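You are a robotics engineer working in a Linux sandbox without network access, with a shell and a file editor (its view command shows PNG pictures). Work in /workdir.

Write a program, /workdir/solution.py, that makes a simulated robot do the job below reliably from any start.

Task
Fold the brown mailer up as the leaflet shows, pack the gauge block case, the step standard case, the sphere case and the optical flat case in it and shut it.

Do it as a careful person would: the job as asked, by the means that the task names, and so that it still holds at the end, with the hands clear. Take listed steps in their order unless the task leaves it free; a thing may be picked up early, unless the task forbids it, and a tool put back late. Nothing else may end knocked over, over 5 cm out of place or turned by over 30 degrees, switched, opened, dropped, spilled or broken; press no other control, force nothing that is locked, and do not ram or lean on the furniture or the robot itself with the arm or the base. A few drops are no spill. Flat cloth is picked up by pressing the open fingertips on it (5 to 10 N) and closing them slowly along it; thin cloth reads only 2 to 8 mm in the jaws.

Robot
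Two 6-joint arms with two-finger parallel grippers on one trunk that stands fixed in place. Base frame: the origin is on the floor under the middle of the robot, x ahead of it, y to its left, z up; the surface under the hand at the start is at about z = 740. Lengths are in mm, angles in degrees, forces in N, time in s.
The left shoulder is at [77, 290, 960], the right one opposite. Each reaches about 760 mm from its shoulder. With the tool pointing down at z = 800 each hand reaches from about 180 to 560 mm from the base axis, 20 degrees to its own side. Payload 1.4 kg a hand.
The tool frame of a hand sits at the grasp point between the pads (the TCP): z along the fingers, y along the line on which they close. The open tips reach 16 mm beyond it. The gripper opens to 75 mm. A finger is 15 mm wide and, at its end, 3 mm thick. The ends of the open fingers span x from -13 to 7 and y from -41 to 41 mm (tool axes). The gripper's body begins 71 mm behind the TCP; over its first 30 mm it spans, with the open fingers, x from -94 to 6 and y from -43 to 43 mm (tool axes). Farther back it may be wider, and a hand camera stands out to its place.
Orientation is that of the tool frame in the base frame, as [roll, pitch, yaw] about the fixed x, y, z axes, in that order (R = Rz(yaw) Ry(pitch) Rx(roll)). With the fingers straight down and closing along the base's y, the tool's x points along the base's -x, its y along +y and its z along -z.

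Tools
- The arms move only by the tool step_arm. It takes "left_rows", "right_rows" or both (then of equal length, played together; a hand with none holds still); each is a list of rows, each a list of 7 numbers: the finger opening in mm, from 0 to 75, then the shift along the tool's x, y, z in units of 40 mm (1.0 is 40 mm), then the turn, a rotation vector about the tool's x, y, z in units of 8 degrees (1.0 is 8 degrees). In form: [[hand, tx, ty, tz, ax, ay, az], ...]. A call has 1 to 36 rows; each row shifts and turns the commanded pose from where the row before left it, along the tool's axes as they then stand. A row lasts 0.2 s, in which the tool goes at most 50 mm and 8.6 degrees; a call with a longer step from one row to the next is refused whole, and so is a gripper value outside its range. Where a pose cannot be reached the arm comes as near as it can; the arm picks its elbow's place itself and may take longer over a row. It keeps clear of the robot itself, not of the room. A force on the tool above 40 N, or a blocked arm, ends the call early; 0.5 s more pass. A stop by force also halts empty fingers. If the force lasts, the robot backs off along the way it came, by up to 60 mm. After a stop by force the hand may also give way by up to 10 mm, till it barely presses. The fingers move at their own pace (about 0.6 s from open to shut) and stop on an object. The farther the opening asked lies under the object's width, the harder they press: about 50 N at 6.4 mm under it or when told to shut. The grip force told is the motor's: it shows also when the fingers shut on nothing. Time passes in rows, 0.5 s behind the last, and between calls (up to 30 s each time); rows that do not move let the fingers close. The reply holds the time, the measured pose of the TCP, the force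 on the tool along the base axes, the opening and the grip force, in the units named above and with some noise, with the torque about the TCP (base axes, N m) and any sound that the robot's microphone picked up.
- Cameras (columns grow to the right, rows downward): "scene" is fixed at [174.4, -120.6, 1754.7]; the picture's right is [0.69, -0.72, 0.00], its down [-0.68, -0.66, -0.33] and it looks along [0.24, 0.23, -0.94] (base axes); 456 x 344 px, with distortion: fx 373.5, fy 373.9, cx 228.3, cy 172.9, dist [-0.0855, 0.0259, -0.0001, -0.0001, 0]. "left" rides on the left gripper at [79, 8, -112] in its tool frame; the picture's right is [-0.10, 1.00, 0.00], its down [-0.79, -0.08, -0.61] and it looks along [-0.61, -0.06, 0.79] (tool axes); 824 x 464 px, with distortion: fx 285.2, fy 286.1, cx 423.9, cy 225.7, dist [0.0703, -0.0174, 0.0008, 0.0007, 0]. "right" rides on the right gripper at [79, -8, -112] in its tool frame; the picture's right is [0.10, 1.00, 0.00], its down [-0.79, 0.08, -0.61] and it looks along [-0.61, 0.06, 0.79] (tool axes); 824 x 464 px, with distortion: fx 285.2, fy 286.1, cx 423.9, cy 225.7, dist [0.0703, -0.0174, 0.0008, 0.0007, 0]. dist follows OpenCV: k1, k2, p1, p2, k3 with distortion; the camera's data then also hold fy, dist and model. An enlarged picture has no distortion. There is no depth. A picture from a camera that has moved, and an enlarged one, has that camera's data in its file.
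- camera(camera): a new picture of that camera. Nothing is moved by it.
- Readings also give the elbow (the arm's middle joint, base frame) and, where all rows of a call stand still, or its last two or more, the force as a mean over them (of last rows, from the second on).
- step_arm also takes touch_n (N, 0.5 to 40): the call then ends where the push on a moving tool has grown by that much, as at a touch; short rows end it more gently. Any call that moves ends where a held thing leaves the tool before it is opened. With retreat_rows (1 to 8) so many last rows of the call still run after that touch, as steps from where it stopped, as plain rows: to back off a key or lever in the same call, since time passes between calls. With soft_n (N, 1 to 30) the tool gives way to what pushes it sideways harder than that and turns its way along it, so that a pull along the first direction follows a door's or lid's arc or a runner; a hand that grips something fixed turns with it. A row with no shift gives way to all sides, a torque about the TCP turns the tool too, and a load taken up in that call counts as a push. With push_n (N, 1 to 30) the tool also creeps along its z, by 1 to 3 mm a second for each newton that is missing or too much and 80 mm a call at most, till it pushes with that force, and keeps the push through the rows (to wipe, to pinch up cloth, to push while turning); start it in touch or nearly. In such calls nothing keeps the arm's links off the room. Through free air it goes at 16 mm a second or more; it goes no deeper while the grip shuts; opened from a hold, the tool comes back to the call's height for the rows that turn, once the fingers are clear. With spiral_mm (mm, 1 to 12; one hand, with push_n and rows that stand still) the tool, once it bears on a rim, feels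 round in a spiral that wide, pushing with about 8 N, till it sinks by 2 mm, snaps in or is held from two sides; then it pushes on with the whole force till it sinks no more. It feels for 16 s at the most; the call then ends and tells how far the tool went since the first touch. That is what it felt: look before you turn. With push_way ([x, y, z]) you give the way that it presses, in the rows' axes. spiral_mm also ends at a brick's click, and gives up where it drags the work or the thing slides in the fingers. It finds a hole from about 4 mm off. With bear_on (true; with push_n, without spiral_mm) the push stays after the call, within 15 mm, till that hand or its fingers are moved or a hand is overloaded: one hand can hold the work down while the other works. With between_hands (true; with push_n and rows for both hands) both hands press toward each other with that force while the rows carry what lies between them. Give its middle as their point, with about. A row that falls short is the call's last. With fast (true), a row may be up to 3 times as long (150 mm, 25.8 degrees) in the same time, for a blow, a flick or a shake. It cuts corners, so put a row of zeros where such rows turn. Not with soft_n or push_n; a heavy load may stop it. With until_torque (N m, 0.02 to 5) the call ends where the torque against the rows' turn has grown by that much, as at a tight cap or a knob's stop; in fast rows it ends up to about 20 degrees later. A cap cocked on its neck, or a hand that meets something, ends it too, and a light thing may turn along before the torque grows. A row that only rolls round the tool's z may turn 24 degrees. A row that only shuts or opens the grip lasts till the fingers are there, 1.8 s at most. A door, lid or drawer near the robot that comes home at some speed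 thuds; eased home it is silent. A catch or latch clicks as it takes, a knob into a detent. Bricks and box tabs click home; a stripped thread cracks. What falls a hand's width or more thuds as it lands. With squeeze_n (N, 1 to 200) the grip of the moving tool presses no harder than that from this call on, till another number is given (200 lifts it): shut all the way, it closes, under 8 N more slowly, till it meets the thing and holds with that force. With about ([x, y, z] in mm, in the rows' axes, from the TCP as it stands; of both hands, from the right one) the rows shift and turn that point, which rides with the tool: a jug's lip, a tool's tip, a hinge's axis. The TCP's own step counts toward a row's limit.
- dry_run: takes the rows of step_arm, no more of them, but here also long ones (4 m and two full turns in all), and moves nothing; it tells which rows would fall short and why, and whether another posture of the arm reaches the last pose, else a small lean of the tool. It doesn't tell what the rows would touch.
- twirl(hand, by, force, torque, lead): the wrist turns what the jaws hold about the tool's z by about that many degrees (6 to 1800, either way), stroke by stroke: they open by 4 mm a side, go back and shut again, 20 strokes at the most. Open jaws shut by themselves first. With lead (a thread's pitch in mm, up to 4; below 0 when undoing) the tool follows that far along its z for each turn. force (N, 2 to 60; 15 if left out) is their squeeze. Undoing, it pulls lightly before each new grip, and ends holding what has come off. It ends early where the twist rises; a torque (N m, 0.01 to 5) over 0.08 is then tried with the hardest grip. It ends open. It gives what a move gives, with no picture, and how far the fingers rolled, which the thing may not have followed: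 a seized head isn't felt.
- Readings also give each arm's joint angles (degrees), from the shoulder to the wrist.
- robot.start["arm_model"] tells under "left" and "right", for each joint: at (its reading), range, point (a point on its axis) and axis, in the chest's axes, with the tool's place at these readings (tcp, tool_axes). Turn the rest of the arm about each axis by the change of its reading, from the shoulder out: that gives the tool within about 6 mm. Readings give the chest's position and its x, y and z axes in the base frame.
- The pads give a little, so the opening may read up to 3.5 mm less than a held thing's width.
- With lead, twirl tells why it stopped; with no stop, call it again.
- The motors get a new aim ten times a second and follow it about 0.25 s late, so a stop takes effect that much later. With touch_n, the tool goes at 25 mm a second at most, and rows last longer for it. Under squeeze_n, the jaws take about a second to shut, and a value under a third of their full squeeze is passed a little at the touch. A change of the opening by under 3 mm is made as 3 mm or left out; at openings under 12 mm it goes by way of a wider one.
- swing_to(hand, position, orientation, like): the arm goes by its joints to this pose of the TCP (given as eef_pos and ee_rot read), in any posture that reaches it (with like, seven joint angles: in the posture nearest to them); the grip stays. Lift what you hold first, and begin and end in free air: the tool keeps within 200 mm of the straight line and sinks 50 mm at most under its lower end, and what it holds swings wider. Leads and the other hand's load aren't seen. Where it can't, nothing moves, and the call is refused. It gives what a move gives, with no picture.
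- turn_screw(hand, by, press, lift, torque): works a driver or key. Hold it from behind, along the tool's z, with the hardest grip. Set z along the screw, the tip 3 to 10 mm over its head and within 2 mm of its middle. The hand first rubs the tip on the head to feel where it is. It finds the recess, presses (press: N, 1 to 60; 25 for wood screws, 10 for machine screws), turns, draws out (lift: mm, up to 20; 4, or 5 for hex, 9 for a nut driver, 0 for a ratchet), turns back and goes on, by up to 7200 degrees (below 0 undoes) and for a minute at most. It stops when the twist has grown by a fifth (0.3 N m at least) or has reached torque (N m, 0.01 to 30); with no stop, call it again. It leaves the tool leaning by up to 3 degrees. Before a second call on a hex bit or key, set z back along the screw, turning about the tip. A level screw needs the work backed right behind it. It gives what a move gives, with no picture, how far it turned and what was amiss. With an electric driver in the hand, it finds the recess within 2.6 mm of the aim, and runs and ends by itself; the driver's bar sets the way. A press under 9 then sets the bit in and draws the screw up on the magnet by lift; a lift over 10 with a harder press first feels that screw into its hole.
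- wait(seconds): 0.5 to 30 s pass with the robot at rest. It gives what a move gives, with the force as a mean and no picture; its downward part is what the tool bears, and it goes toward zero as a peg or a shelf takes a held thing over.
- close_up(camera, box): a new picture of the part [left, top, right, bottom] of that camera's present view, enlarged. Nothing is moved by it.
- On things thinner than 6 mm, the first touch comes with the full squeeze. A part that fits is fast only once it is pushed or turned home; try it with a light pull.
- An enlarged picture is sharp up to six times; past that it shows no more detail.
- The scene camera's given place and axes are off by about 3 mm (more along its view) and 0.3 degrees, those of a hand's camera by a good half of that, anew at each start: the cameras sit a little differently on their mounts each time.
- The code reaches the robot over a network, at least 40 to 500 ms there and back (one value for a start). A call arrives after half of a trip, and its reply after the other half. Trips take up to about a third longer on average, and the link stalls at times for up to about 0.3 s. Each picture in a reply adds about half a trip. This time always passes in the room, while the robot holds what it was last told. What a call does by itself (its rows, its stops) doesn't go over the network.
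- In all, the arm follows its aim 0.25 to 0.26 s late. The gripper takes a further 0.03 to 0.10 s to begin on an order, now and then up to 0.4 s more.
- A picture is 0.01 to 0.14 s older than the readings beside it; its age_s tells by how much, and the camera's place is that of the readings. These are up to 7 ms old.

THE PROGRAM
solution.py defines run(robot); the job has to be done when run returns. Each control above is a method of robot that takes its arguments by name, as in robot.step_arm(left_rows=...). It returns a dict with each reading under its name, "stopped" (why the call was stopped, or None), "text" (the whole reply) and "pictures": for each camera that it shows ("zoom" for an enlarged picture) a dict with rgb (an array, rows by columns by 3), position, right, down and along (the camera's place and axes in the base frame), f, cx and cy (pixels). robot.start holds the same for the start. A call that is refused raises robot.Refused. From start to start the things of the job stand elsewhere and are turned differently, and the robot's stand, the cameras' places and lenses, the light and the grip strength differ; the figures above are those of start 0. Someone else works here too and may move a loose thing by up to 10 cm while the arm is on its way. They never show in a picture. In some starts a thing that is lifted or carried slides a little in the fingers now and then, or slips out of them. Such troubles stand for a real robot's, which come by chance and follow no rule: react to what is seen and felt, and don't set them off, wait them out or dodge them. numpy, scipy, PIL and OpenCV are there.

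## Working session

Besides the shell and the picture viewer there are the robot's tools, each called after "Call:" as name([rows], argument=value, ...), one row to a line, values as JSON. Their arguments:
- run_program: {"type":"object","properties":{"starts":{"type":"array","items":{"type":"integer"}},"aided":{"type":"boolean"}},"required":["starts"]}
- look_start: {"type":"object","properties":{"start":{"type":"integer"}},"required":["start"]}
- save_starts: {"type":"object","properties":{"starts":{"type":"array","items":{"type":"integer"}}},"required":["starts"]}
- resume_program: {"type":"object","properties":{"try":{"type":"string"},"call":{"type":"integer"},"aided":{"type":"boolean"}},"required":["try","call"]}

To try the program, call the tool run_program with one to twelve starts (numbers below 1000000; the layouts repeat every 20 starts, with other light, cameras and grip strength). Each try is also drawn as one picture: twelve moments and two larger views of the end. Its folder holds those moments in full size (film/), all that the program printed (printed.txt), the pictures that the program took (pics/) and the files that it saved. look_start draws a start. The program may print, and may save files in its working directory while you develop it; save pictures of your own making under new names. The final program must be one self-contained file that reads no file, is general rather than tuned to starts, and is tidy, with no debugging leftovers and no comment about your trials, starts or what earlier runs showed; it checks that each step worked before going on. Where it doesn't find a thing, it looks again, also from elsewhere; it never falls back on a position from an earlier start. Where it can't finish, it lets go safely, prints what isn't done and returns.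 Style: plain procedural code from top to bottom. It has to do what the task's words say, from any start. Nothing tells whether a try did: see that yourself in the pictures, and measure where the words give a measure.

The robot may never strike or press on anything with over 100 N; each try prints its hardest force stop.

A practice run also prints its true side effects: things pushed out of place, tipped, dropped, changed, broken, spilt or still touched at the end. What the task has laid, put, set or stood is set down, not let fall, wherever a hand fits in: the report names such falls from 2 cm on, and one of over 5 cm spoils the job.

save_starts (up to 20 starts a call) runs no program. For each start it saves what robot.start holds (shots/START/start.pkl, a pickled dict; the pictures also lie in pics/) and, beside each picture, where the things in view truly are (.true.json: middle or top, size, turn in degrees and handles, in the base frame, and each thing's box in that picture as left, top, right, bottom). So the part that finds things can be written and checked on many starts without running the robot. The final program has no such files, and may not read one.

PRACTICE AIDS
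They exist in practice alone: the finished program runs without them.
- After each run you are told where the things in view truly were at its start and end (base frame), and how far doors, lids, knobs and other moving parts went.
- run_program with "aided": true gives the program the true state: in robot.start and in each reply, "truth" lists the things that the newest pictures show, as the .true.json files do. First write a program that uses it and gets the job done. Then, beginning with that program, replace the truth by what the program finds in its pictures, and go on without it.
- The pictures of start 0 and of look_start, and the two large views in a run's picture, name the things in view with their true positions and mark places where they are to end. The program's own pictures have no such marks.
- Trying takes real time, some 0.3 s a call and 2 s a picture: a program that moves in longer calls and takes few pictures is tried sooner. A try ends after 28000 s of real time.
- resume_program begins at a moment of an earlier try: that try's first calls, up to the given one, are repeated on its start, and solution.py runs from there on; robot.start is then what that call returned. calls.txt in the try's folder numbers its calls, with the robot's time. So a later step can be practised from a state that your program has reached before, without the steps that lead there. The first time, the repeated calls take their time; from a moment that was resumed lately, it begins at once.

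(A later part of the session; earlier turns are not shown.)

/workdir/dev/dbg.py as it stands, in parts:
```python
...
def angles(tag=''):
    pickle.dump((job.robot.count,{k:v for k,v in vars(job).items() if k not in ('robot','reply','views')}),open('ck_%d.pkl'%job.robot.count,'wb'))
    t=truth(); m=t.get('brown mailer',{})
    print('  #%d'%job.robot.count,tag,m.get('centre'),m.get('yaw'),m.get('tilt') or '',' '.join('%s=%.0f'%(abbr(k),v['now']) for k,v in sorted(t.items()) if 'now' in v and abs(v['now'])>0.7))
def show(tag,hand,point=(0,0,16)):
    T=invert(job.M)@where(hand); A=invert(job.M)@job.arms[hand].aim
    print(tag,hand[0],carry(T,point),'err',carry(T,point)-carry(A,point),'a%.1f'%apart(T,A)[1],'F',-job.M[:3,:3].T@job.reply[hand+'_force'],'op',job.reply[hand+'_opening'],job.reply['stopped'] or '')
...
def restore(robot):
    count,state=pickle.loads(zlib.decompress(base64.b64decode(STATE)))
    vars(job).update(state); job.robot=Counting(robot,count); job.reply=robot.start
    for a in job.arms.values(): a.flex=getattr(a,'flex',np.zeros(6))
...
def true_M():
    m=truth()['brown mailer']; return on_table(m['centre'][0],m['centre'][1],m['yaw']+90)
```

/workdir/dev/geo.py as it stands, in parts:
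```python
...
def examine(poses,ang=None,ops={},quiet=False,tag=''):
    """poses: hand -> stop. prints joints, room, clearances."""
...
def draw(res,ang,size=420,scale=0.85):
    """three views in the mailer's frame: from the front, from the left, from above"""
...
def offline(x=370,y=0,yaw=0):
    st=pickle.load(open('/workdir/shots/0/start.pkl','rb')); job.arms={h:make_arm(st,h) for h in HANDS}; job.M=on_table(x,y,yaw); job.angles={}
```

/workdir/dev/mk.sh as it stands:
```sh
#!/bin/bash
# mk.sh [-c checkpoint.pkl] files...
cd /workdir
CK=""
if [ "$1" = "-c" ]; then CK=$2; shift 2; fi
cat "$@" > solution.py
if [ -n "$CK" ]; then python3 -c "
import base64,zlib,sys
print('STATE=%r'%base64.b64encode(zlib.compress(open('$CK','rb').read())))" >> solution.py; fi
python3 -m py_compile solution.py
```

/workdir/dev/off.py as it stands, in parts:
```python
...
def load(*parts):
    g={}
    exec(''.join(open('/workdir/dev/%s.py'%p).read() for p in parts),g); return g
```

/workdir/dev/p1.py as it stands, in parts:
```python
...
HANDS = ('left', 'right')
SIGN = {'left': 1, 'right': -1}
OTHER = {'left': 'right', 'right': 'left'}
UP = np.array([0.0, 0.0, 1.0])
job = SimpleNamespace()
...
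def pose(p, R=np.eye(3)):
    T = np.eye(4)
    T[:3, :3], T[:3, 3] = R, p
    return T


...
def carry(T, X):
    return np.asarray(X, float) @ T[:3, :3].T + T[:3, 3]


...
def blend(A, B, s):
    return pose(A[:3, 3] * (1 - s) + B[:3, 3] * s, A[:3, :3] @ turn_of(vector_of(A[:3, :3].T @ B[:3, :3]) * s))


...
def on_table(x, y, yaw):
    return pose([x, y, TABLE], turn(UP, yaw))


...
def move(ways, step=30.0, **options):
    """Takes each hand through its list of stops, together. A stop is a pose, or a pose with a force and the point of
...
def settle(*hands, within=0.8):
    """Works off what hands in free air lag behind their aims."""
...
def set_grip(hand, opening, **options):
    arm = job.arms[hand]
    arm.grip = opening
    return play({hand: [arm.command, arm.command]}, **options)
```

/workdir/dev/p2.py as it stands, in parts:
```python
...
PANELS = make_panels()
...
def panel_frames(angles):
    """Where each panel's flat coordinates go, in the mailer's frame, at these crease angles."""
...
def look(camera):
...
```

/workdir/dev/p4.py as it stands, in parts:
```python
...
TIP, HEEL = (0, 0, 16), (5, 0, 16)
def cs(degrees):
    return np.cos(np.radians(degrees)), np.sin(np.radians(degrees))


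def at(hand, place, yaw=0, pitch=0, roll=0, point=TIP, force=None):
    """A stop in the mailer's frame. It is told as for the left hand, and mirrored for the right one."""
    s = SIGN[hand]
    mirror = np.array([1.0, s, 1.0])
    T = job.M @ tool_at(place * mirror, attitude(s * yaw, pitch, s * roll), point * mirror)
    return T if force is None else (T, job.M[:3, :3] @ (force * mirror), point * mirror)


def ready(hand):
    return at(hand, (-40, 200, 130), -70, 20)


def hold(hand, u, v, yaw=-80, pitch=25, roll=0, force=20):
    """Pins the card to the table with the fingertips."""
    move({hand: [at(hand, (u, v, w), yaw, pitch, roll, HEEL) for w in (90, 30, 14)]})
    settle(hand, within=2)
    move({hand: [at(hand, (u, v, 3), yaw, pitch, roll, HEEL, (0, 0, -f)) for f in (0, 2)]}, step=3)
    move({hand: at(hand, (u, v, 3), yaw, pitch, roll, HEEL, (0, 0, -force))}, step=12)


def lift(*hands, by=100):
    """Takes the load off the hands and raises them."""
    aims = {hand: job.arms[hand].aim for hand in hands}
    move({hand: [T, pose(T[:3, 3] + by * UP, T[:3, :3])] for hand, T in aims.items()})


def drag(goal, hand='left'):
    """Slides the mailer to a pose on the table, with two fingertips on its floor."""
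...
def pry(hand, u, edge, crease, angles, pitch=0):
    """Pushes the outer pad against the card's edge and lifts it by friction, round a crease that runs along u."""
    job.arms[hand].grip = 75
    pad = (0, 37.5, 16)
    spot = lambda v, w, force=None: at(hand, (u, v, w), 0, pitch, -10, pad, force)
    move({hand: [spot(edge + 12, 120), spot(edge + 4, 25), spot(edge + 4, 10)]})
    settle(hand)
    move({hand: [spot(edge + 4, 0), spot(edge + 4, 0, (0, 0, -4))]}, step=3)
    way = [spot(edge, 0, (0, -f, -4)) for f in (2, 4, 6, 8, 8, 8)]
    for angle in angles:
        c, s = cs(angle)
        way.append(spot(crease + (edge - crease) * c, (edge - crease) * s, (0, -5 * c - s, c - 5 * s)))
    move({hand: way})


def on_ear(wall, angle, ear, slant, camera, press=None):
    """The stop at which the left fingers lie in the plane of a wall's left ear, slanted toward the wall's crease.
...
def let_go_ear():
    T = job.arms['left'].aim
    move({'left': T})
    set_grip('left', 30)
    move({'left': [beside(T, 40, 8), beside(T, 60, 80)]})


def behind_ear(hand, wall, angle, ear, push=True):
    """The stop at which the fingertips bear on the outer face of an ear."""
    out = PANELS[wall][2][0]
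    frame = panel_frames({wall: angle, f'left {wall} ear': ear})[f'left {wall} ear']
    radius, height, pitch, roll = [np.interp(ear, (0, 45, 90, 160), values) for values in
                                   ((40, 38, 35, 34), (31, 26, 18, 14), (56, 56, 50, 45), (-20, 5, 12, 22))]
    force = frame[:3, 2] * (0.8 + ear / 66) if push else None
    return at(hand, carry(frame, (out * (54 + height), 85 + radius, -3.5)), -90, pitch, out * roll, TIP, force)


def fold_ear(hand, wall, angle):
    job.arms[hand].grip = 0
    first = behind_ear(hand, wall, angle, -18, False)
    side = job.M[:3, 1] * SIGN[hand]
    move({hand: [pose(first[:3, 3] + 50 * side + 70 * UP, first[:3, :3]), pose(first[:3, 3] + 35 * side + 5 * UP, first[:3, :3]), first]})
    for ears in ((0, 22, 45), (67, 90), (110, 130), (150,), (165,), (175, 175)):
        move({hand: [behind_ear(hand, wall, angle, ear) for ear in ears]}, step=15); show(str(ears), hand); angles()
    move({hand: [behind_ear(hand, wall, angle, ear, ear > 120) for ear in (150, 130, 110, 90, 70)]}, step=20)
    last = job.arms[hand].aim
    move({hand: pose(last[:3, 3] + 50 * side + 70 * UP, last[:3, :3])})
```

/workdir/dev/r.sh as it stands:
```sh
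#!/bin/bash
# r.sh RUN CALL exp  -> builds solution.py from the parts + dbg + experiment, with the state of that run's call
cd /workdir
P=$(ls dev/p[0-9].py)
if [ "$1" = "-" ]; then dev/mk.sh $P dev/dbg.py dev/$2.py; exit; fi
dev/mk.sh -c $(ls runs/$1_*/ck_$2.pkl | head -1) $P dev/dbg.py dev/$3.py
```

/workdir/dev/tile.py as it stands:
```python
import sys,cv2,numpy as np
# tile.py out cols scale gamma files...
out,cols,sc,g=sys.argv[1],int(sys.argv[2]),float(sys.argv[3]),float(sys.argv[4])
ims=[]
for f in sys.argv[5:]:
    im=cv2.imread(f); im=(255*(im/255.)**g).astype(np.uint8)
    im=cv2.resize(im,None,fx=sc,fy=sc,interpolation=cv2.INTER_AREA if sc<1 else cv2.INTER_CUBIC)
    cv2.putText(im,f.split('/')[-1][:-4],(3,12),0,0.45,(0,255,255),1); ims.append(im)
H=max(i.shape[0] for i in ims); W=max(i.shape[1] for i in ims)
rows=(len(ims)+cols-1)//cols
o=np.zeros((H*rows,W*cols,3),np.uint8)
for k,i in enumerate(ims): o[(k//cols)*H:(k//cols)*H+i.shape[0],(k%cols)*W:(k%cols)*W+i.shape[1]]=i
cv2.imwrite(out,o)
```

```bash
cd /workdir; python3 - <<'E'
s=open('dev/p4.py').read()
s=s.replace("frame[:3, 2] * (0.8 + ear / 66) if push","frame[:3, 2] * (0.4 + ear / 200) if push")
i=s.index("def fold_ear")
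s=s[:i]+'''def fold_ear(hand, wall, angle):
    job.arms[hand].grip = 0
    first = behind_ear(hand, wall, angle, -18, False)
    side = job.M[:3, 1] * SIGN[hand]
    above = blend(pose(first[:3, 3] + 50 * side + 70 * UP, first[:3, :3]), ready(hand), 0.25)
    move({hand: [above, pose(first[:3, 3] + 30 * side + 8 * UP, first[:3, :3]), first]})
    for ears in ((0, 22, 45, 67, 90), (110, 130), (155, 155)):
        move({hand: [behind_ear(hand, wall, angle, ear) for ear in ears]}, step=15); show(str(ears), hand); angles()
    job.robot.wait(seconds=10)
    move({hand: [behind_ear(hand, wall, angle, ear, ear > 120) for ear in (150, 130, 110, 90, 70)]}, step=20)
    last = job.arms[hand].aim
    move({hand: pose(last[:3, 3] + 50 * side + 70 * UP, last[:3, :3])})
'''
open('dev/p4.py','w').write(s)
E
cat > dev/e17.py <<'E'
def run(robot):
    restore(robot)
    f=lambda ths:move({'left':[on_ear('front',th,np.interp(th,(27,90,150),(30,0,-14)),28,1,np.interp(th,(21,150),(5,8))) for th in ths]})
    for _ in range(4): job.robot.wait(seconds=30)
    angles('waited')
    f((130,115,100,90))
    let_go_ear(); look('left'); angles('s2')
    job.M=true_M()
    move({h:ready(h) for h in HANDS})
    drag(on_table(390,10,1)); angles('dragged')
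    move({'left':ready('left')}); look('left')
    for hand in HANDS:
        job.M=true_M()
        job.arms[OTHER[hand]].grip=60
        hold(OTHER[hand],0,40,-90,25,force=15); look(hand); angles('held')
        for wall in ('front','back'):
            fold_ear(hand,wall,78); look(hand); angles(wall)
        lift(OTHER[hand]); move({h:ready(h) for h in HANDS}); look(hand); look('scene'); angles('ears')
E
dev/r.sh 029 161 e17
```

```text
(no output)
```

Call:
resume_program(try="029_start0", call=161, aided=true)

```text
start 0: the program ran to its end; ended at 547 s after 72 calls; force stops 0; side effects: none; picture: runs/032_start0/film.png
truly, at the start (base frame, mm): brown mailer middle [403.0, 18.0, 741.0], turned -92.0 degrees; gauge block case middle [297.0, 298.0, 750.0], turned -86.0 degrees; brown mailer inside top [407.0, 18.0, 743.0], turned -92.0 degrees; step standard case middle [411.0, 315.0, 749.0], turned 153.0 degrees; sphere case middle [566.0, -237.0, 752.0], turned 96.0 degrees; optical flat case middle [372.0, -298.0, 749.0], turned -82.0 degrees; brown mailer right front ear middle [317.0, -87.0, 741.0], turned to -0.0 degrees (shut 90.0, open 0.0); brown mailer right wall top middle [397.0, -132.0, 741.0], turned to 0.0 degrees (shut 90.0, open 0.0); brown mailer right inner wall middle [395.0, -163.0, 741.0], turned to 0.0 degrees (shut 90.0, open 0.0); brown mailer right outer wall middle [398.0, -99.0, 741.0], turned to -0.0 degrees (shut 90.0, open 0.0); brown mailer left front ear middle [326.0, 130.0, 741.0], turned to -0.0 degrees (shut 90.0, open 0.0); brown mailer front wall middle [321.0, 22.0, 741.0], turned to 0.0 degrees (shut 90.0, open 0.0); brown mailer left outer wall middle [408.0, 136.0, 741.0], turned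 to -0.0 degrees (shut 90.0, open 0.0); brown mailer left wall top middle [410.0, 168.0, 741.0], turned to 0.0 degrees (shut 90.0, open 0.0); brown mailer left inner wall middle [411.0, 200.0, 741.0], turned to 0.0 degrees (shut 90.0, open 0.0); brown mailer right back ear middle [480.0, -94.0, 741.0], turned to 0.0 degrees (shut 90.0, open 0.0)
truly, at the end (base frame, mm): brown mailer middle [389.0, 2.0, 741.0], turned -94.0 degrees; gauge block case middle [297.0, 298.0, 750.0], turned -86.0 degrees; brown mailer inside top [393.0, 2.0, 743.0], turned -94.0 degrees; sphere case middle [566.0, -237.0, 752.0], turned 96.0 degrees; brown mailer right inner wall middle [375.0, -179.0, 742.0], turned to 0.1 degrees (shut 90.0, open 0.0); brown mailer left inner wall middle [403.0, 183.0, 742.0], turned to 0.0 degrees (shut 90.0, open 0.0); brown mailer right wall top middle [378.0, -148.0, 742.0], turned to 0.2 degrees (shut 90.0, open 0.0); brown mailer left wall top middle [401.0, 151.0, 742.0], turned to 0.1 degrees (shut 90.0, open 0.0); brown mailer left front ear middle [357.0, 89.0, 774.0], turned to 91.3 degrees (shut 90.0, open 0.0); brown mailer right front ear middle [344.0, -80.0, 774.0], turned to 89.9 degrees (shut 90.0, open 0.0); brown mailer left outer wall middle [398.0, 119.0, 742.0], turned to 0.0 degrees (shut 90.0, open 0.0); brown mailer right outer wall middle [380.0, -115.0, 742.0], turned to 0.0 degrees (shut 90.0, open 0.0); brown mailer right lid wing middle [477.0, -104.0, 844.0], turned to 0.1 degrees (shut 90.0, open 0.0); brown mailer left back ear middle [438.0, 84.0, 776.0], turned to 87.2 degrees (shut 90.0, open 0.0); brown mailer left lid wing middle [498.0, 91.0, 842.0], turned to -14.9 degrees (shut 90.0, open 0.0); brown mailer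 right back ear middle [425.0, -87.0, 776.0], turned to 87.3 degrees (shut 90.0, open 0.0)
truly, parts that move: brown mailer right front ear turns from 90 (shut) to 0 (open) degrees: -0 at the start, -1.3 to 151 on the way, 89.9 at the end; brown mailer right wall top turns from 90 (shut) to 0 (open) degrees: 0 at the start, 0 to 0.2 on the way, 0.2 at the end; brown mailer right inner wall turns from 90 (shut) to 0 (open) degrees: 0 at the start, 0 to 0.1 on the way, 0.1 at the end; brown mailer right outer wall turns from 90 (shut) to 0 (open) degrees: -0 at the start, -0.1 to 0.1 on the way, 0 at the end; brown mailer left front ear turns from 90 (shut) to 0 (open) degrees: -0 at the start, -8.5 to 153.2 on the way, 91.3 at the end; brown mailer front wall turns from 90 (shut) to 0 (open) degrees: 0 at the start, 0 to 138.6 on the way, 74.6 at the end; brown mailer left outer wall turns from 90 (shut) to 0 (open) degrees: -0 at the start, -0 to 1.8 on the way, 0 at the end; brown mailer left wall top turns from 90 (shut) to 0 (open) degrees: 0 at the start, 0 to 0.1 on the way, 0.1 at the end
0  back=72 front=75 Lbaear=3 Lfrear=130 Rbaear=-5 Rfrear=-1
(155, 155) l [-40.9  58.4  22.2] err [-2.5  2.1  2.8] a1.1 F [ 1.4 -0.4 -0.2] op 0.0 
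  #190  [389.0, 2.0, 741.0] -94.0  back=72 front=73 Lbaear=3 Lfrear=153 Rbaear=-5 Rfrear=-1
  #194 front [389.0, 2.0, 741.0] -94.0  back=72 front=73 Lfrear=91 Rbaear=-5 Rfrear=-1
(0, 22, 45, 67, 90) l [23.3 90.1 29.6] err [-0.2  0.1  3.2] a1.4 F [-0.3 -0.8 -0.2] op 0.0 
  #196  [389.0, 2.0, 741.0] -94.0  back=79 front=73 Lbaear=94 Lfrear=91 Rbaear=-5 Rfrear=-1
(110, 130) l [30.1 66.2 30.1] err [ 1.7 -0.5  7.1] a1.3 F [-1.  -1.   0.6] op 0.0 
  #197  [389.0, 2.0, 741.0] -94.0  back=71 front=73 Lbaear=128 Lfrear=91 Lwin=-15 Rbaear=-5 Rfrear=-1
(155, 155) l [40.4 57.4 26.2] err [2.  1.2 6.8] a1.6 F [ 2.3 -1.6 -0.2] op 0.0 
  #198  [389.0, 2.0, 741.0] -94.0  back=69 front=73 Lbaear=146 Lfrear=91 Lwin=-15 Rbaear=-5 Rfrear=-1
  #202 back [389.0, 2.0, 741.0] -94.0  back=69 front=73 Lbaear=87 Lwin=-15 Rbaear=-5 Rfrear=-1
  #206 ears [389.0, 2.0, 741.0] -94.0  Lbaear=87 Lfrear=91 Rfrear=-1
  #213 held [389.0, 2.0, 741.0] -94.0  back=69 front=73 Lbaear=87 Lfrear=91 Lwin=-15 lid=-1 Rfrear=-1
(0, 22, 45, 67, 90) r [-26.2 -90.7  24.4] err [-2.7 -0.7 -2. ] a0.6 F [ 1.7  1.1 -0.6] op 0.0 
  #215  [389.0, 2.0, 741.0] -94.0  back=69 front=84 Lbaear=87 Lfrear=91 Rbaear=-5 Rfrear=88
(110, 130) r [-29.4 -67.1  22.9] err [-1.1 -0.4 -0.2] a0.4 F [ 0.9  1.2 -1. ] op 0.0 
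  #216  [389.0, 2.0, 741.0] -94.0  back=69 front=76 Lbaear=87 Lfrear=91 Rbaear=-5 Rfrear=127
(155, 155) r [-40.8 -58.1  17.2] err [-2.4 -1.9 -2.3] a0.5 F [-0.8  0.2 -0.2] op 0.0 
  #217  [389.0, 2.0, 741.0] -94.0  back=69 front=75 Lbaear=87 Lfrear=91 Rbaear=-5 Rfrear=151
  #221 front [389.0, 2.0, 741.0] -94.0  back=69 front=75 Lbaear=87 Lfrear=91 lid=-1 Rfrear=90
(0, 22, 45, 67, 90) r [ 23.9 -91.9  25.9] err [ 0.4 -1.9 -0.5] a0.3 F [-1.5  1.2  0.9] op 0.0 
  #223  [389.0, 2.0, 741.0] -94.0  back=79 front=75 Lbaear=87 Lfrear=91 Rbaear=86 Rfrear=90
(110, 130) r [ 29.5 -67.8  24.6] err [ 1.2 -1.1  1.6] a0.3 F [ 1.5  1.2 -0.9] op 0.0 
  #224  [389.0, 2.0, 741.0] -94.0  back=71 front=75 Lbaear=87 Lfrear=91 Rbaear=124 Rfrear=90
(155, 155) r [ 40.4 -57.5  20.7] err [ 1.9 -1.2  1.3] a0.4 F [ 1.6  1.  -0.3] op 0.0 
  #225  [389.0, 2.0, 741.0] -94.0  back=68 front=75 Lbaear=87 Lfrear=91 Rbaear=146 Rfrear=90
  #229 back [389.0, 2.0, 741.0] -94.0  back=68 front=75 Lbaear=87 Lfrear=91 Rbaear=87
  #233 ears [389.0, 2.0, 741.0] -94.0  Lbaear=87 Lfrear=91 Lwin=-15 Rbaear=87 Rfrear=90
```

```bash
cd /workdir; head -12 runs/032_start0/printed.txt | cut -c1-200; ls runs/032_start0/pics; python3 dev/tile.py /tmp/t.png 2 0.8 0.7 $(ls runs/032_start0/pics/*.png | tail -4)
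```

```text
  #165 waited [414.0, -54.0, 741.0] -93.0  back=73 front=139 Lbaear=3 Lfrear=-8 Lout=1 Lwin=-16
  #170 s2 [415.0, -53.0, 742.0] -92.0  Lbaear=3 Lfrear=4 Lwin=-16 Rfrear=-1
  #179 dragged [389.0, 2.0, 741.0] -94.0  back=72 front=82 Lbaear=3 Lfrear=4 Lwin=-16 Rbaear=-5 Rfrear=-1
  #186 held [389.0, 2.0, 741.0] -94.0  back=72 front=82 Lfrear=4 Rbaear=-5 Rfrear=-1
(0, 22, 45, 67, 90) l [-25.9  92.3  27.8] err [-2.4  2.3  1.4] a1.4 F [ 2.  -1.1 -0.7] op 0.0 
  #188  [389.0, 2.0, 741.0] -94.0  back=72 front=83 Lbaear=3 Lfrear=90 Rbaear=-5 Rfrear=-1
(110, 130) l [-29.2  67.8  25.4] err [-0.9  1.1  2.4] a1.0 F [-0.5 -0.4 -0.3] op 0.0 
  #189  [389.0, 2.0, 741.0] -94.0  back=72 front=75 Lbaear=3 Lfrear=130 Rbaear=-5 Rfrear=-1
(155, 155) l [-40.9  58.4  22.2] err [-2.5  2.1  2.8] a1.1 F [ 1.4 -0.4 -0.2] op 0.0 
  #190  [389.0, 2.0, 741.0] -94.0  back=72 front=73 Lbaear=3 Lfrear=153 Rbaear=-5 Rfrear=-1
  #194 front [389.0, 2.0, 741.0] -94.0  back=72 front=73 Lfrear=91 Rbaear=-5 Rfrear=-1
(0, 22, 45, 67, 90) l [23.3 90.1 29.6] err [-0.2  0.1  3.2] a1.4 F [-0.3 -0.8 -0.2] op 0.0 
214_left.json
214_left.png
226_left.json
226_left.png
231_left.json
231_left.png
240_left.json
240_left.png
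249_left.json
249_left.png
252_left.json
252_left.png
253_scene.json
253_scene.png
260_right.json
260_right.png
269_right.json
269_right.png
277_right.json
277_right.png
281_right.json
281_right.png
282_scene.json
282_scene.png
```

View /tmp/t.png

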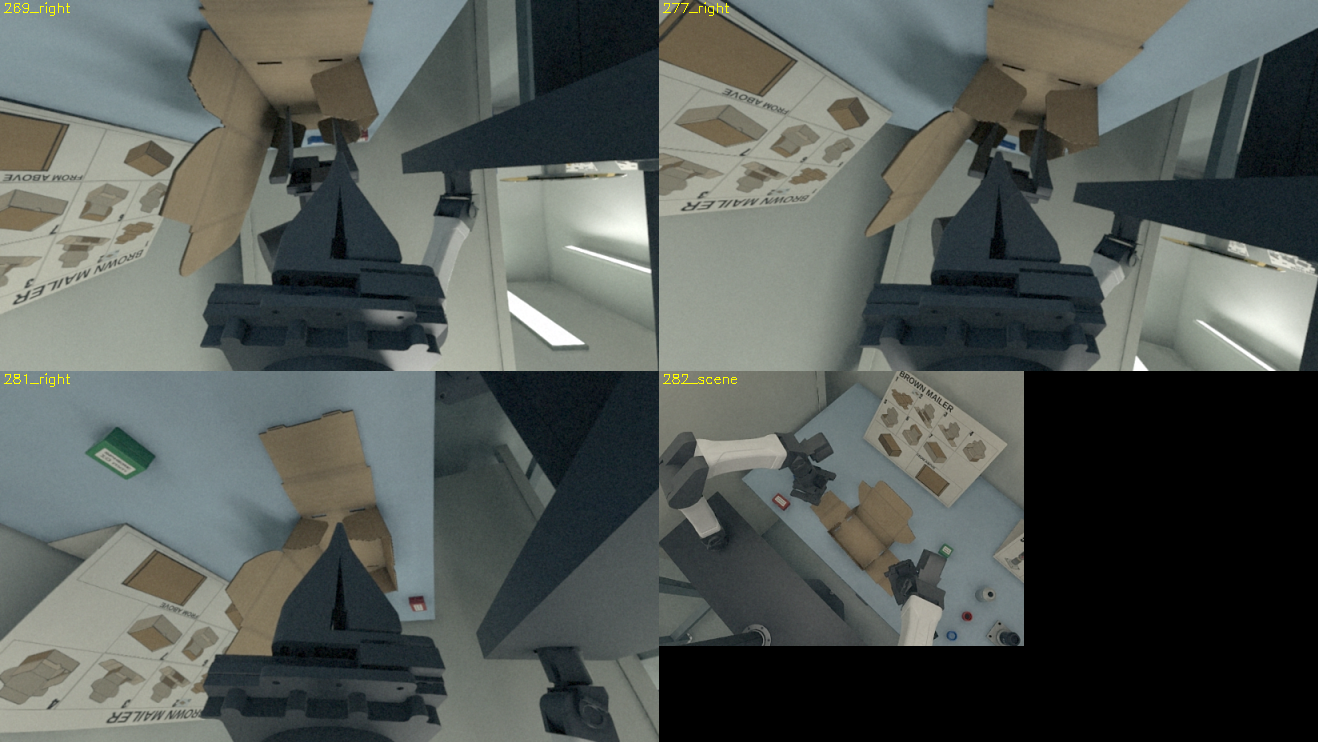

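```bash
cd /workdir
cat >> dev/p4.py <<'E'


def over_side(hand, outer, rolled, radius, opening, push=True):
    """The stop at which the inner fingertip bears on the outer face of a side flap's inner wall."""
    frame = panel_frames({'left outer': outer, 'left top': rolled / 2, 'left inner': rolled / 2})['left inner']
    roll = np.interp(outer + rolled, (40, 120, 180, 240), (0, -15, -15, 0))
    return at(hand, carry(frame, (-8, 153 + radius, -1.5)), 0, 25, roll, (3, -opening / 2 - 1.5, 16),
              frame[:3, 2] * np.interp(rolled, (40, 180), (1, 3)) if push else None)
E
cat > /tmp/a.py <<'E'
import sys; sys.path.insert(0,'/workdir/dev'); from off import *; globals().update(load('p1','p2','p4','dbg','geo'))
offline(389,0,0)
H=at('right',(0,50,3),-90,25,0,HEEL,(0,0,-20))
base={'front':78,'back':78,**{'%s %s ear'%(s,w):90 for s in HANDS for w in ('front','back')}}
for a in (0,45,90):
    c,s=cs(a)
    examine({'left':at('left',(-8,150+58*c,58*s),0,15,-10,(3,37.5,16),(0,-8,-4)),'right':H},dict(base,**{'left top':a}),{'right':60,'left':75},tag='pry %d'%a)
ims=[]
for a,f,r,op in ((0,60,35,55),(30,60,35,55),(60,65,35,55),(88,75,35,55),(90,100,35,55),(90,130,38,45),(90,155,38,28),(90,180,38,10)):
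    ang=dict(base,**{'left outer':a,'left top':f/2,'left inner':f/2})
    r=examine({'left':over_side('left',a,f,r,op),'right':H},ang,{'right':60,'left':op},tag='%d %d'%(a,f))
    if f in (100,155): ims.append(draw(r,ang))
cv2.imwrite('/tmp/t.png',np.vstack(ims))
E
python3 /tmp/a.py | sed 's/r q\[.*} |//'
```

```text
pry 0 l q[17, 29, 123, 12, 85, 19] room 52 off 40/9 tab 24 x 249 {'left wing': 10} |  hands 114 cmd 122
pry 45 l q[19, 23, 119, 21, 85, 21] room 56 off 40/9 tab 65 x 249 {} |  hands 96 cmd 101
pry 90 l q[25, 24, 113, 26, 87, 27] room 62 off 43/10 tab 82 x 249 {} |  hands 60 cmd 60
0 60 l q[17, 18, 133, 5, 93, 17] room 42 off 12/2 tab 49 x 229 {'left inner': 6} |  hands 144 cmd 999
30 60 l q[18, 13, 130, 11, 89, 21] room 45 off 11/2 tab 81 x 229 {'left inner': 0} |  hands 125 cmd 999
60 65 l q[23, 13, 127, 12, 87, 27] room 48 off 7/1 tab 92 x 229 {} |  hands 91 cmd 122
88 75 l q[30, 18, 123, 10, 90, 34] room 52 off 0/1 tab 81 x 229 {} |  hands 44 cmd 80
90 100 l q[32, 21, 122, 9, 93, 34] room 53 off 7/2 tab 66 x 229 {} |  hands 32 cmd 72
90 130 l q[36, 26, 117, 13, 100, 35] room 57 off 13/4 tab 56 x 228 {'left outer': 10, 'left top': 10} |  hands 25 cmd 67
90 155 l q[37, 29, 115, 16, 104, 35] room 59 off 17/4 tab 45 x 228 {'left front ear': 6, 'left back ear': 12, 'left outer': 3, 'left top': 3, 'left inner': 9} |  hands 23 cmd 62
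90 180 l q[36, 29, 116, 14, 104, 34] room 58 off 19/4 tab 36 x 229 {'left front ear': 4, 'left back ear': 9, 'left outer': 0, 'left top': 0, 'left inner': 0} |  hands 30 cmd 69
```

View /tmp/t.png

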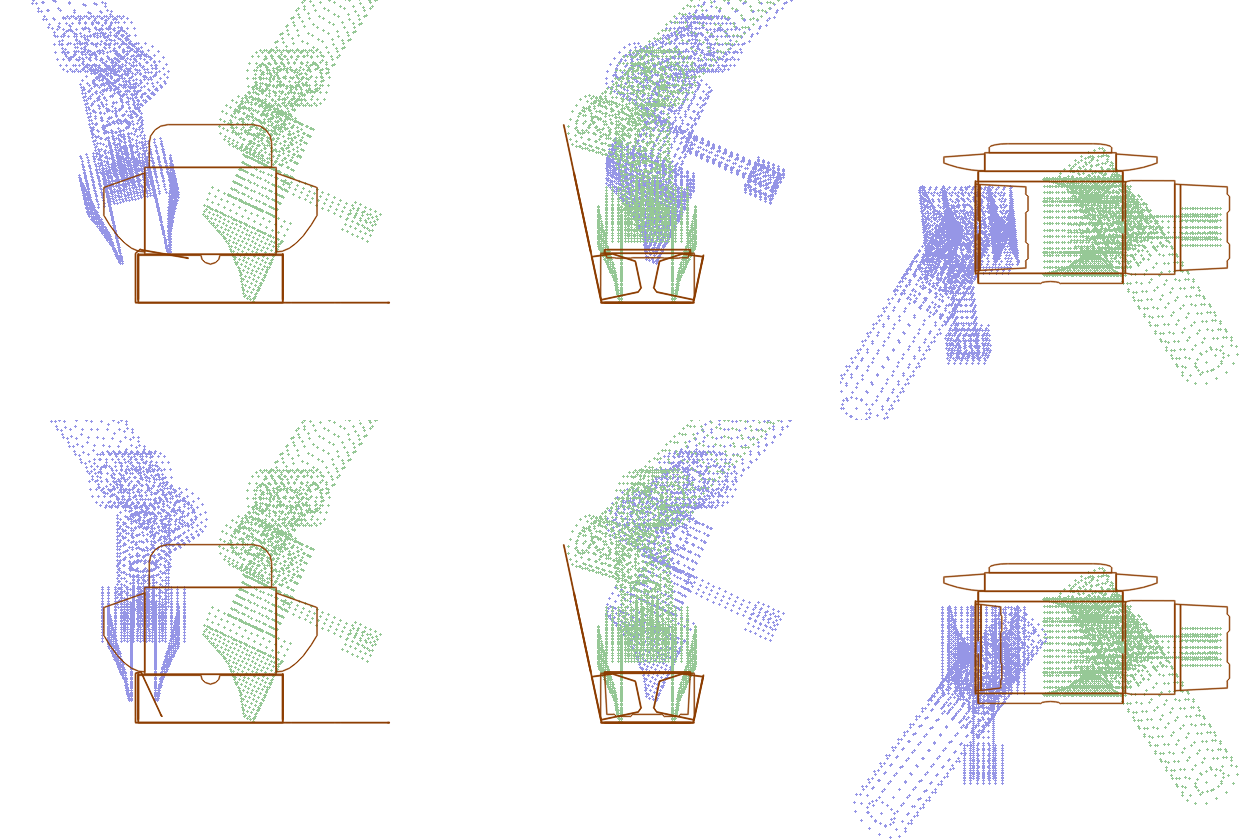

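```bash
cd /workdir; sed -i 's/pad = (0, 37.5, 16)/pad = (pitch \/ 5, 37.5, 16)/' dev/p4.py; cat > dev/e18.py <<'E'
def side(hand):
    job.arms[OTHER[hand]].grip=60
    hold(OTHER[hand],0,50,-90,25,force=20)
    pry(hand,-8,208,150,(5,10,15,22,30,45,60,75,90),15); show('pry',hand); angles('pried')
    job.arms[hand].grip=55
    first=over_side(hand,0,25,75,55,False)
    move({hand:[at(hand,(-8,190,90),0,15,-10,(3,37.5,16)),at(hand,(-8,235,90),0,25,0,(3,-29,16)),at(hand,(-8,222,8),0,25,0,(3,-29,16))]}); settle(hand); look(hand); angles('released')
    for st in (((0,60,35,55),),((30,60,35,55),),((60,65,35,55),),((88,75,35,55),),((90,100,35,55),),((90,130,38,45),),((90,155,38,28),),((90,172,38,16),)):
        job.arms[hand].grip=st[0][3]
        move({hand:[over_side(hand,*s) for s in st]},step=15); show(str(st),hand,(3,-st[0][3]/2-1.5,16)); angles()
    look(hand)
    job.arms[hand].grip=0
    move({hand:[over_side(hand,90,180,38,9,False)]*4}); angles('pinched'); print(job.reply['text'][-400:])
    set_grip(hand,30); look(hand); angles('open')
def run(robot):
    restore(robot)
    job.M=true_M()
    side('left')
E
dev/r.sh 032 233 e18
```

```text
(no output)
```

Call:
resume_program(try="032_start0", call=233, aided=true)

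```text
start 0: the program ran to its end; ended at 592 s after 29 calls; force stops 0; side effects: cal box is still touched; cal box left side is still touched; cal box left inner is still touched; picture: runs/033_start0/film.png
truly, at the start (base frame, mm): brown mailer middle [403.0, 18.0, 741.0], turned -92.0 degrees; gauge block case middle [297.0, 298.0, 750.0], turned -86.0 degrees; brown mailer inside top [407.0, 18.0, 743.0], turned -92.0 degrees; step standard case middle [411.0, 315.0, 749.0], turned 153.0 degrees; sphere case middle [566.0, -237.0, 752.0], turned 96.0 degrees; optical flat case middle [372.0, -298.0, 749.0], turned -82.0 degrees; brown mailer right front ear middle [317.0, -87.0, 741.0], turned to -0.0 degrees (shut 90.0, open 0.0); brown mailer right wall top middle [397.0, -132.0, 741.0], turned to 0.0 degrees (shut 90.0, open 0.0); brown mailer right inner wall middle [395.0, -163.0, 741.0], turned to 0.0 degrees (shut 90.0, open 0.0); brown mailer right outer wall middle [398.0, -99.0, 741.0], turned to -0.0 degrees (shut 90.0, open 0.0); brown mailer left front ear middle [326.0, 130.0, 741.0], turned to -0.0 degrees (shut 90.0, open 0.0); brown mailer front wall middle [321.0, 22.0, 741.0], turned to 0.0 degrees (shut 90.0, open 0.0); brown mailer left outer wall middle [408.0, 136.0, 741.0], turned to -0.0 degrees (shut 90.0, open 0.0); brown mailer left wall top middle [410.0, 168.0, 741.0], turned to 0.0 degrees (shut 90.0, open 0.0); brown mailer left inner wall middle [411.0, 200.0, 741.0], turned to 0.0 degrees (shut 90.0, open 0.0); brown mailer right back ear middle [480.0, -94.0, 741.0], turned to 0.0 degrees (shut 90.0, open 0.0)
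truly, at the end (base frame, mm): brown mailer middle [390.0, 2.0, 741.0], turned -95.0 degrees; gauge block case middle [297.0, 298.0, 750.0], turned -86.0 degrees; brown mailer inside top [393.0, 1.0, 743.0], turned -95.0 degrees; step standard case middle [411.0, 315.0, 749.0], turned 153.0 degrees; sphere case middle [566.0, -237.0, 752.0], turned 96.0 degrees; optical flat case middle [372.0, -298.0, 749.0], turned -82.0 degrees; brown mailer left wall top middle [396.0, 84.0, 803.0], turned to -2.2 degrees (shut 90.0, open 0.0); brown mailer left inner wall middle [394.0, 59.0, 792.0], turned to 117.0 degrees (shut 90.0, open 0.0); brown mailer left outer wall middle [396.0, 87.0, 771.0], turned to 95.5 degrees (shut 90.0, open 0.0); brown mailer left front ear middle [355.0, 81.0, 774.0], turned to 110.4 degrees (shut 90.0, open 0.0); brown mailer right front ear middle [343.0, -80.0, 775.0], turned to 89.9 degrees (shut 90.0, open 0.0); brown mailer right back ear middle [423.0, -87.0, 775.0], turned to 87.2 degrees (shut 90.0, open 0.0); brown mailer left back ear middle [438.0, 75.0, 775.0], turned to 109.0 degrees (shut 90.0, open 0.0); brown mailer right outer wall middle [380.0, -115.0, 742.0], turned to 0.0 degrees (shut 90.0, open 0.0); brown mailer front wall middle [327.0, 7.0, 769.0], turned to 73.2 degrees (shut 90.0, open 0.0); brown mailer back wall middle [453.0, -3.0, 769.0], turned to 70.6 degrees (shut 90.0, open 0.0)
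truly, parts that move: brown mailer right front ear turns from 90 (shut) to 0 (open) degrees: -0 at the start, -1.3 to 151 on the way, 89.9 at the end; brown mailer right wall top turns from 90 (shut) to 0 (open) degrees: 0 at the start, 0 to 0.2 on the way, 0.2 at the end; brown mailer right inner wall turns from 90 (shut) to 0 (open) degrees: 0 at the start, 0 to 0.1 on the way, 0.1 at the end; brown mailer right outer wall turns from 90 (shut) to 0 (open) degrees: -0 at the start, -0.1 to 0.1 on the way, 0 at the end; brown mailer left front ear turns from 90 (shut) to 0 (open) degrees: -0 at the start, -8.5 to 153.2 on the way, 110.4 at the end; brown mailer front wall turns from 90 (shut) to 0 (open) degrees: 0 at the start, 0 to 138.6 on the way, 73.2 at the end; brown mailer left outer wall turns from 90 (shut) to 0 (open) degrees: -0 at the start, -0.1 to 96.5 on the way, 95.5 at the end; brown mailer left wall top turns from 90 (shut) to 0 (open) degrees: 0 at the start, -7.7 to 25.3 on the way, -2.2 at the end
89.0, 2.0, 741.0] -94.0  back=68 front=75 Lbaear=87 Lfrear=91 Linn=55 Ltop=21 Rbaear=87 Rfrear=90
  #250 released [389.0, 2.0, 741.0] -95.0  back=68 front=75 Linn=28 Ltop=8 Rbaear=87 Rfrear=90
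((0, 60, 35, 55),) l [ -4.2 174.3  44.3] err [ 3.8  2.1 10.6] a1.1 F [ 1.3 -2.4 -2.9] op 54.8 
  #251  [389.0, 2.0, 741.0] -95.0  back=68 front=75 Lfrear=91 Linn=55 Ltop=18 Rbaear=87 Rfrear=90
((30, 60, 35, 55),) l [ -4.2 144.5  77.4] err [ 3.8 -0.4  6.1] a1.1 F [-1.8 -1.2  1. ] op 55.0 
  #252  [389.0, 2.0, 741.0] -95.0  back=68 front=75 Lfrear=91 Linn=53 Lout=24 Ltop=20 Rbaear=87 Rfrear=90
((60, 65, 35, 55),) l [-5.1 99.8 94. ] err [2.9 0.4 5.1] a1.0 F [-1.8 -1.5  0.7] op 55.0 
  #253  [389.0, 2.0, 741.0] -95.0  back=68 front=75 Lbaear=87 Lfrear=91 Linn=54 Lout=53 Ltop=21 Rbaear=87 Rfrear=90
((88, 75, 35, 55),) l [-4.7 54.6 82.5] err [3.3 0.9 4.4] a0.9 F [ 0.1 -1.8 -0.8] op 55.0 
  #254  [389.0, 2.0, 741.0] -95.0  back=68 front=75 Lbaear=87 Lfrear=91 Linn=59 Lout=81 Ltop=23 Rbaear=87 Rfrear=90
((90, 100, 35, 55),) l [-3.8 50.7 66.8] err [4.2 2.6 6. ] a1.0 F [ 1.8 -0.6 -1.9] op 55.0 
  #255  [389.0, 2.0, 741.0] -95.0  back=68 front=75 Lbaear=87 Lfrear=91 Linn=75 Lout=83 Ltop=25 Rbaear=87 Rfrear=90
((90, 130, 38, 45),) l [-3.1 47.7 54.4] err [ 4.9 -3.3 14.1] a1.9 F [ 2.2  0.8 -4.8] op 45.1 
  #256  [389.0, 2.0, 741.0] -95.0  back=70 front=75 Lbaear=110 Lfrear=91 Linn=90 Lout=90 Ltop=20 Rbaear=87 Rfrear=90
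((90, 155, 38, 28),) l [-2.5 53.4 51.3] err [ 5.5 -9.5 23.4] a4.1 F [ 3.4  0.  -7.8] op 37.0 
  #257  [389.0, 2.0, 741.0] -95.0  back=71 front=74 Lbaear=117 Lfrear=116 Linn=117 Lout=96 Ltop=-8 Rbaear=87 Rfrear=90
((90, 172, 38, 16),) l [-2.3 60.1 50.4] err [  5.7 -13.2  27.6] a4.2 F [  6.4  -0.1 -13.5] op 36.3 
  #258  [389.0, 2.0, 741.0] -95.0  back=71 front=74 Lbaear=116 Lfrear=117 Linn=117 Lout=96 Ltop=-8 Rbaear=87 Rfrear=90
  #260 pinched [389.0, 2.0, 741.0] -95.0  back=71 front=74 Lbaear=113 Lfrear=114 Linn=120 Lout=96 Ltop=-8 Rbaear=87 Rfrear=90
0, 21.8]
right_mean force: [0.2, -0.84, 22.2]
right_torque: [0.03, 0.19, 0.03]
right_opening: 59.8
right_gripper_force: 0.0
right_joint angles: [32.9, 39.3, 0.0, 105.8, 22.2, 69.4, -47.0]
right_elbow: [217.0, -198.1, 1164.0]
left joints allow a turn about the tool's z of: [150.0, -90.0]
chest position: [-0.5, 0.2, 959.9]
chest axes: [[1.0, 0.0, 0.0006], [0.0, 1.0, -0.0001], [-0.0006, 0.0001, 1.0]]
  #262 open [390.0, 2.0, 741.0] -95.0  back=71 front=73 Lbaear=110 Lfrear=111 Linn=117 Lout=96 Ltop=-2 Rbaear=87 Rfrear=90
```

```bash
cd /workdir; head -3 runs/033_start0/printed.txt | cut -c1-200; python3 dev/tile.py /tmp/t.png 2 1 0.7 $(ls runs/033_start0/pics/*.png | tail -3) $(ls runs/033_start0/film/* | tail -1); ls runs/033_start0/film
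```

```text
pry l [ -5.9 130.   64.4] err [-0.8 16.8 -0.9] a3.4 F [ 1.  -4.  -7.5] op 75.0 
  #244 pried [389.0, 2.0, 741.0] -94.0  back=68 front=75 Lbaear=87 Lfrear=91 Linn=55 Ltop=21 Rbaear=87 Rfrear=90
  #250 released [389.0, 2.0, 741.0] -95.0  back=68 front=75 Linn=28 Ltop=8 Rbaear=87 Rfrear=90
00_277s.png
01_309s.png
02_339s.png
03_370s.png
04_401s.png
05_423s.png
06_479s.png
07_505s.png
08_538s.png
09_547s.png
10_576s.png
11_592s.png
```

View /tmp/t.png

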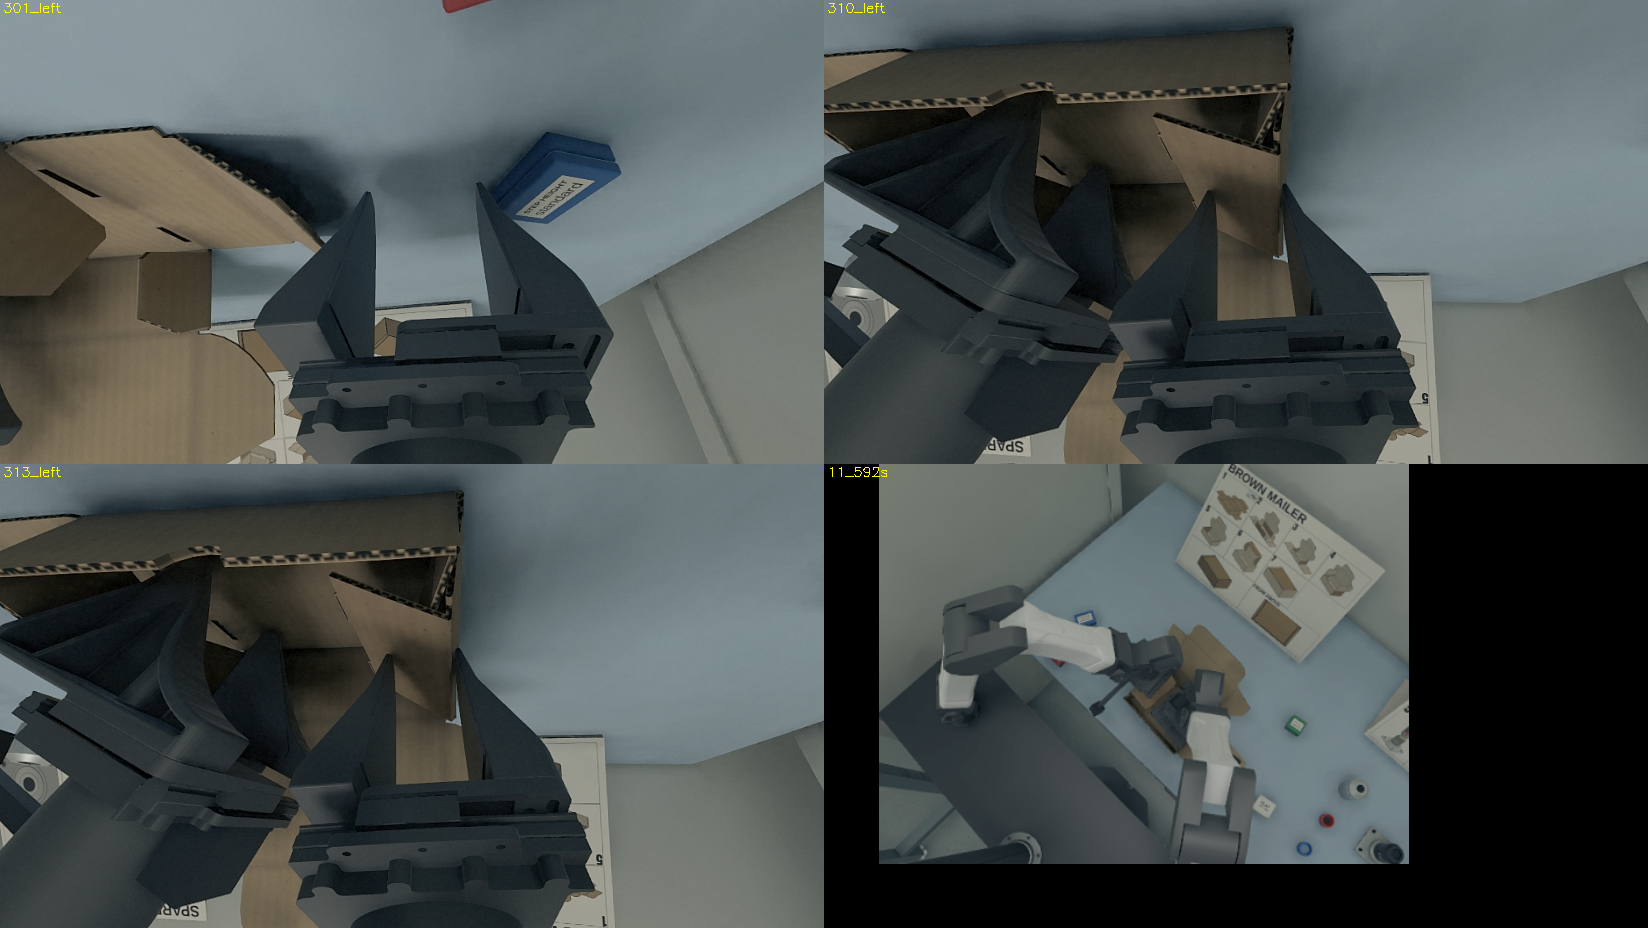

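```bash
cd /workdir
cat >> dev/p4.py <<'E'


def behind_wall(hand, wall, angle, force=None):
    """The stop at which the fingertips, coming from the side, bear on the outer face of the front or back wall."""
    out, frame = PANELS[wall][2][0], panel_frames({wall: angle})[wall]
    return at(hand, carry(frame, (out * 94, 68, -3.5)), -90 - out * 25, 45, -out * 25, TIP,
              None if force is None else frame[:3, 2] * force)
E
cat > /tmp/a.py <<'E'
import sys; sys.path.insert(0,'/workdir/dev'); from off import *; globals().update(load('p1','p2','p4','dbg','geo'))
offline(389,0,0)
H=at('left',(0,40,3),-90,25,0,HEEL,(0,0,-15))
base={'front':78,'back':78,**{'%s %s ear'%(s,w):90 for s in HANDS for w in ('front','back')}}
ims=[]
for wall in ('front','back'):
  for a in (55,75,92):
    ang=dict(base,**{wall:max(a,75)})
    r=examine({'right':behind_wall('right',wall,a,2),'left':H},ang,{'left':60},tag='%s %d'%(wall,a))
  ims.append(draw(r,ang))
cv2.imwrite('/tmp/t.png',np.vstack(ims))
E
python3 /tmp/a.py | sed 's/l q\[.*} |//'
```

```text
front 55 r q[49, 17, 160, -47, 95, -28] room 15 off 25/4 tab 34 x 170 {} |  hands 55 cmd 107
front 75 r q[47, 16, 158, -44, 93, -30] room 17 off 23/3 tab 41 x 182 {'front': 1, 'right front ear': 6} |  hands 50 cmd 103
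front 92 r q[45, 16, 156, -42, 91, -31] room 19 off 20/3 tab 44 x 193 {'front': 5, 'right front ear': 8} |  hands 46 cmd 98
back 55 r q[18, 79, 27, 82, 47, -97] room -97 off 28/19 tab 34 x 460 {'lid': 0, 'tuck': 1, 'right wing': 0} |  hands 55 cmd 69
back 75 r q[19, 78, 27, 84, 47, -97] room -106 off 32/18 tab 41 x 455 {'back': 1, 'lid': -1, 'tuck': 1, 'right back ear': 6, 'right wing': 0} |  hands 50 cmd 64
back 92 r q[19, 78, 27, 87, 47, -97] room -114 off 32/15 tab 44 x 444 {'back': 5, 'lid': 6, 'tuck': 11, 'right back ear': 8, 'right wing': 10} |  hands 46 cmd 59
```

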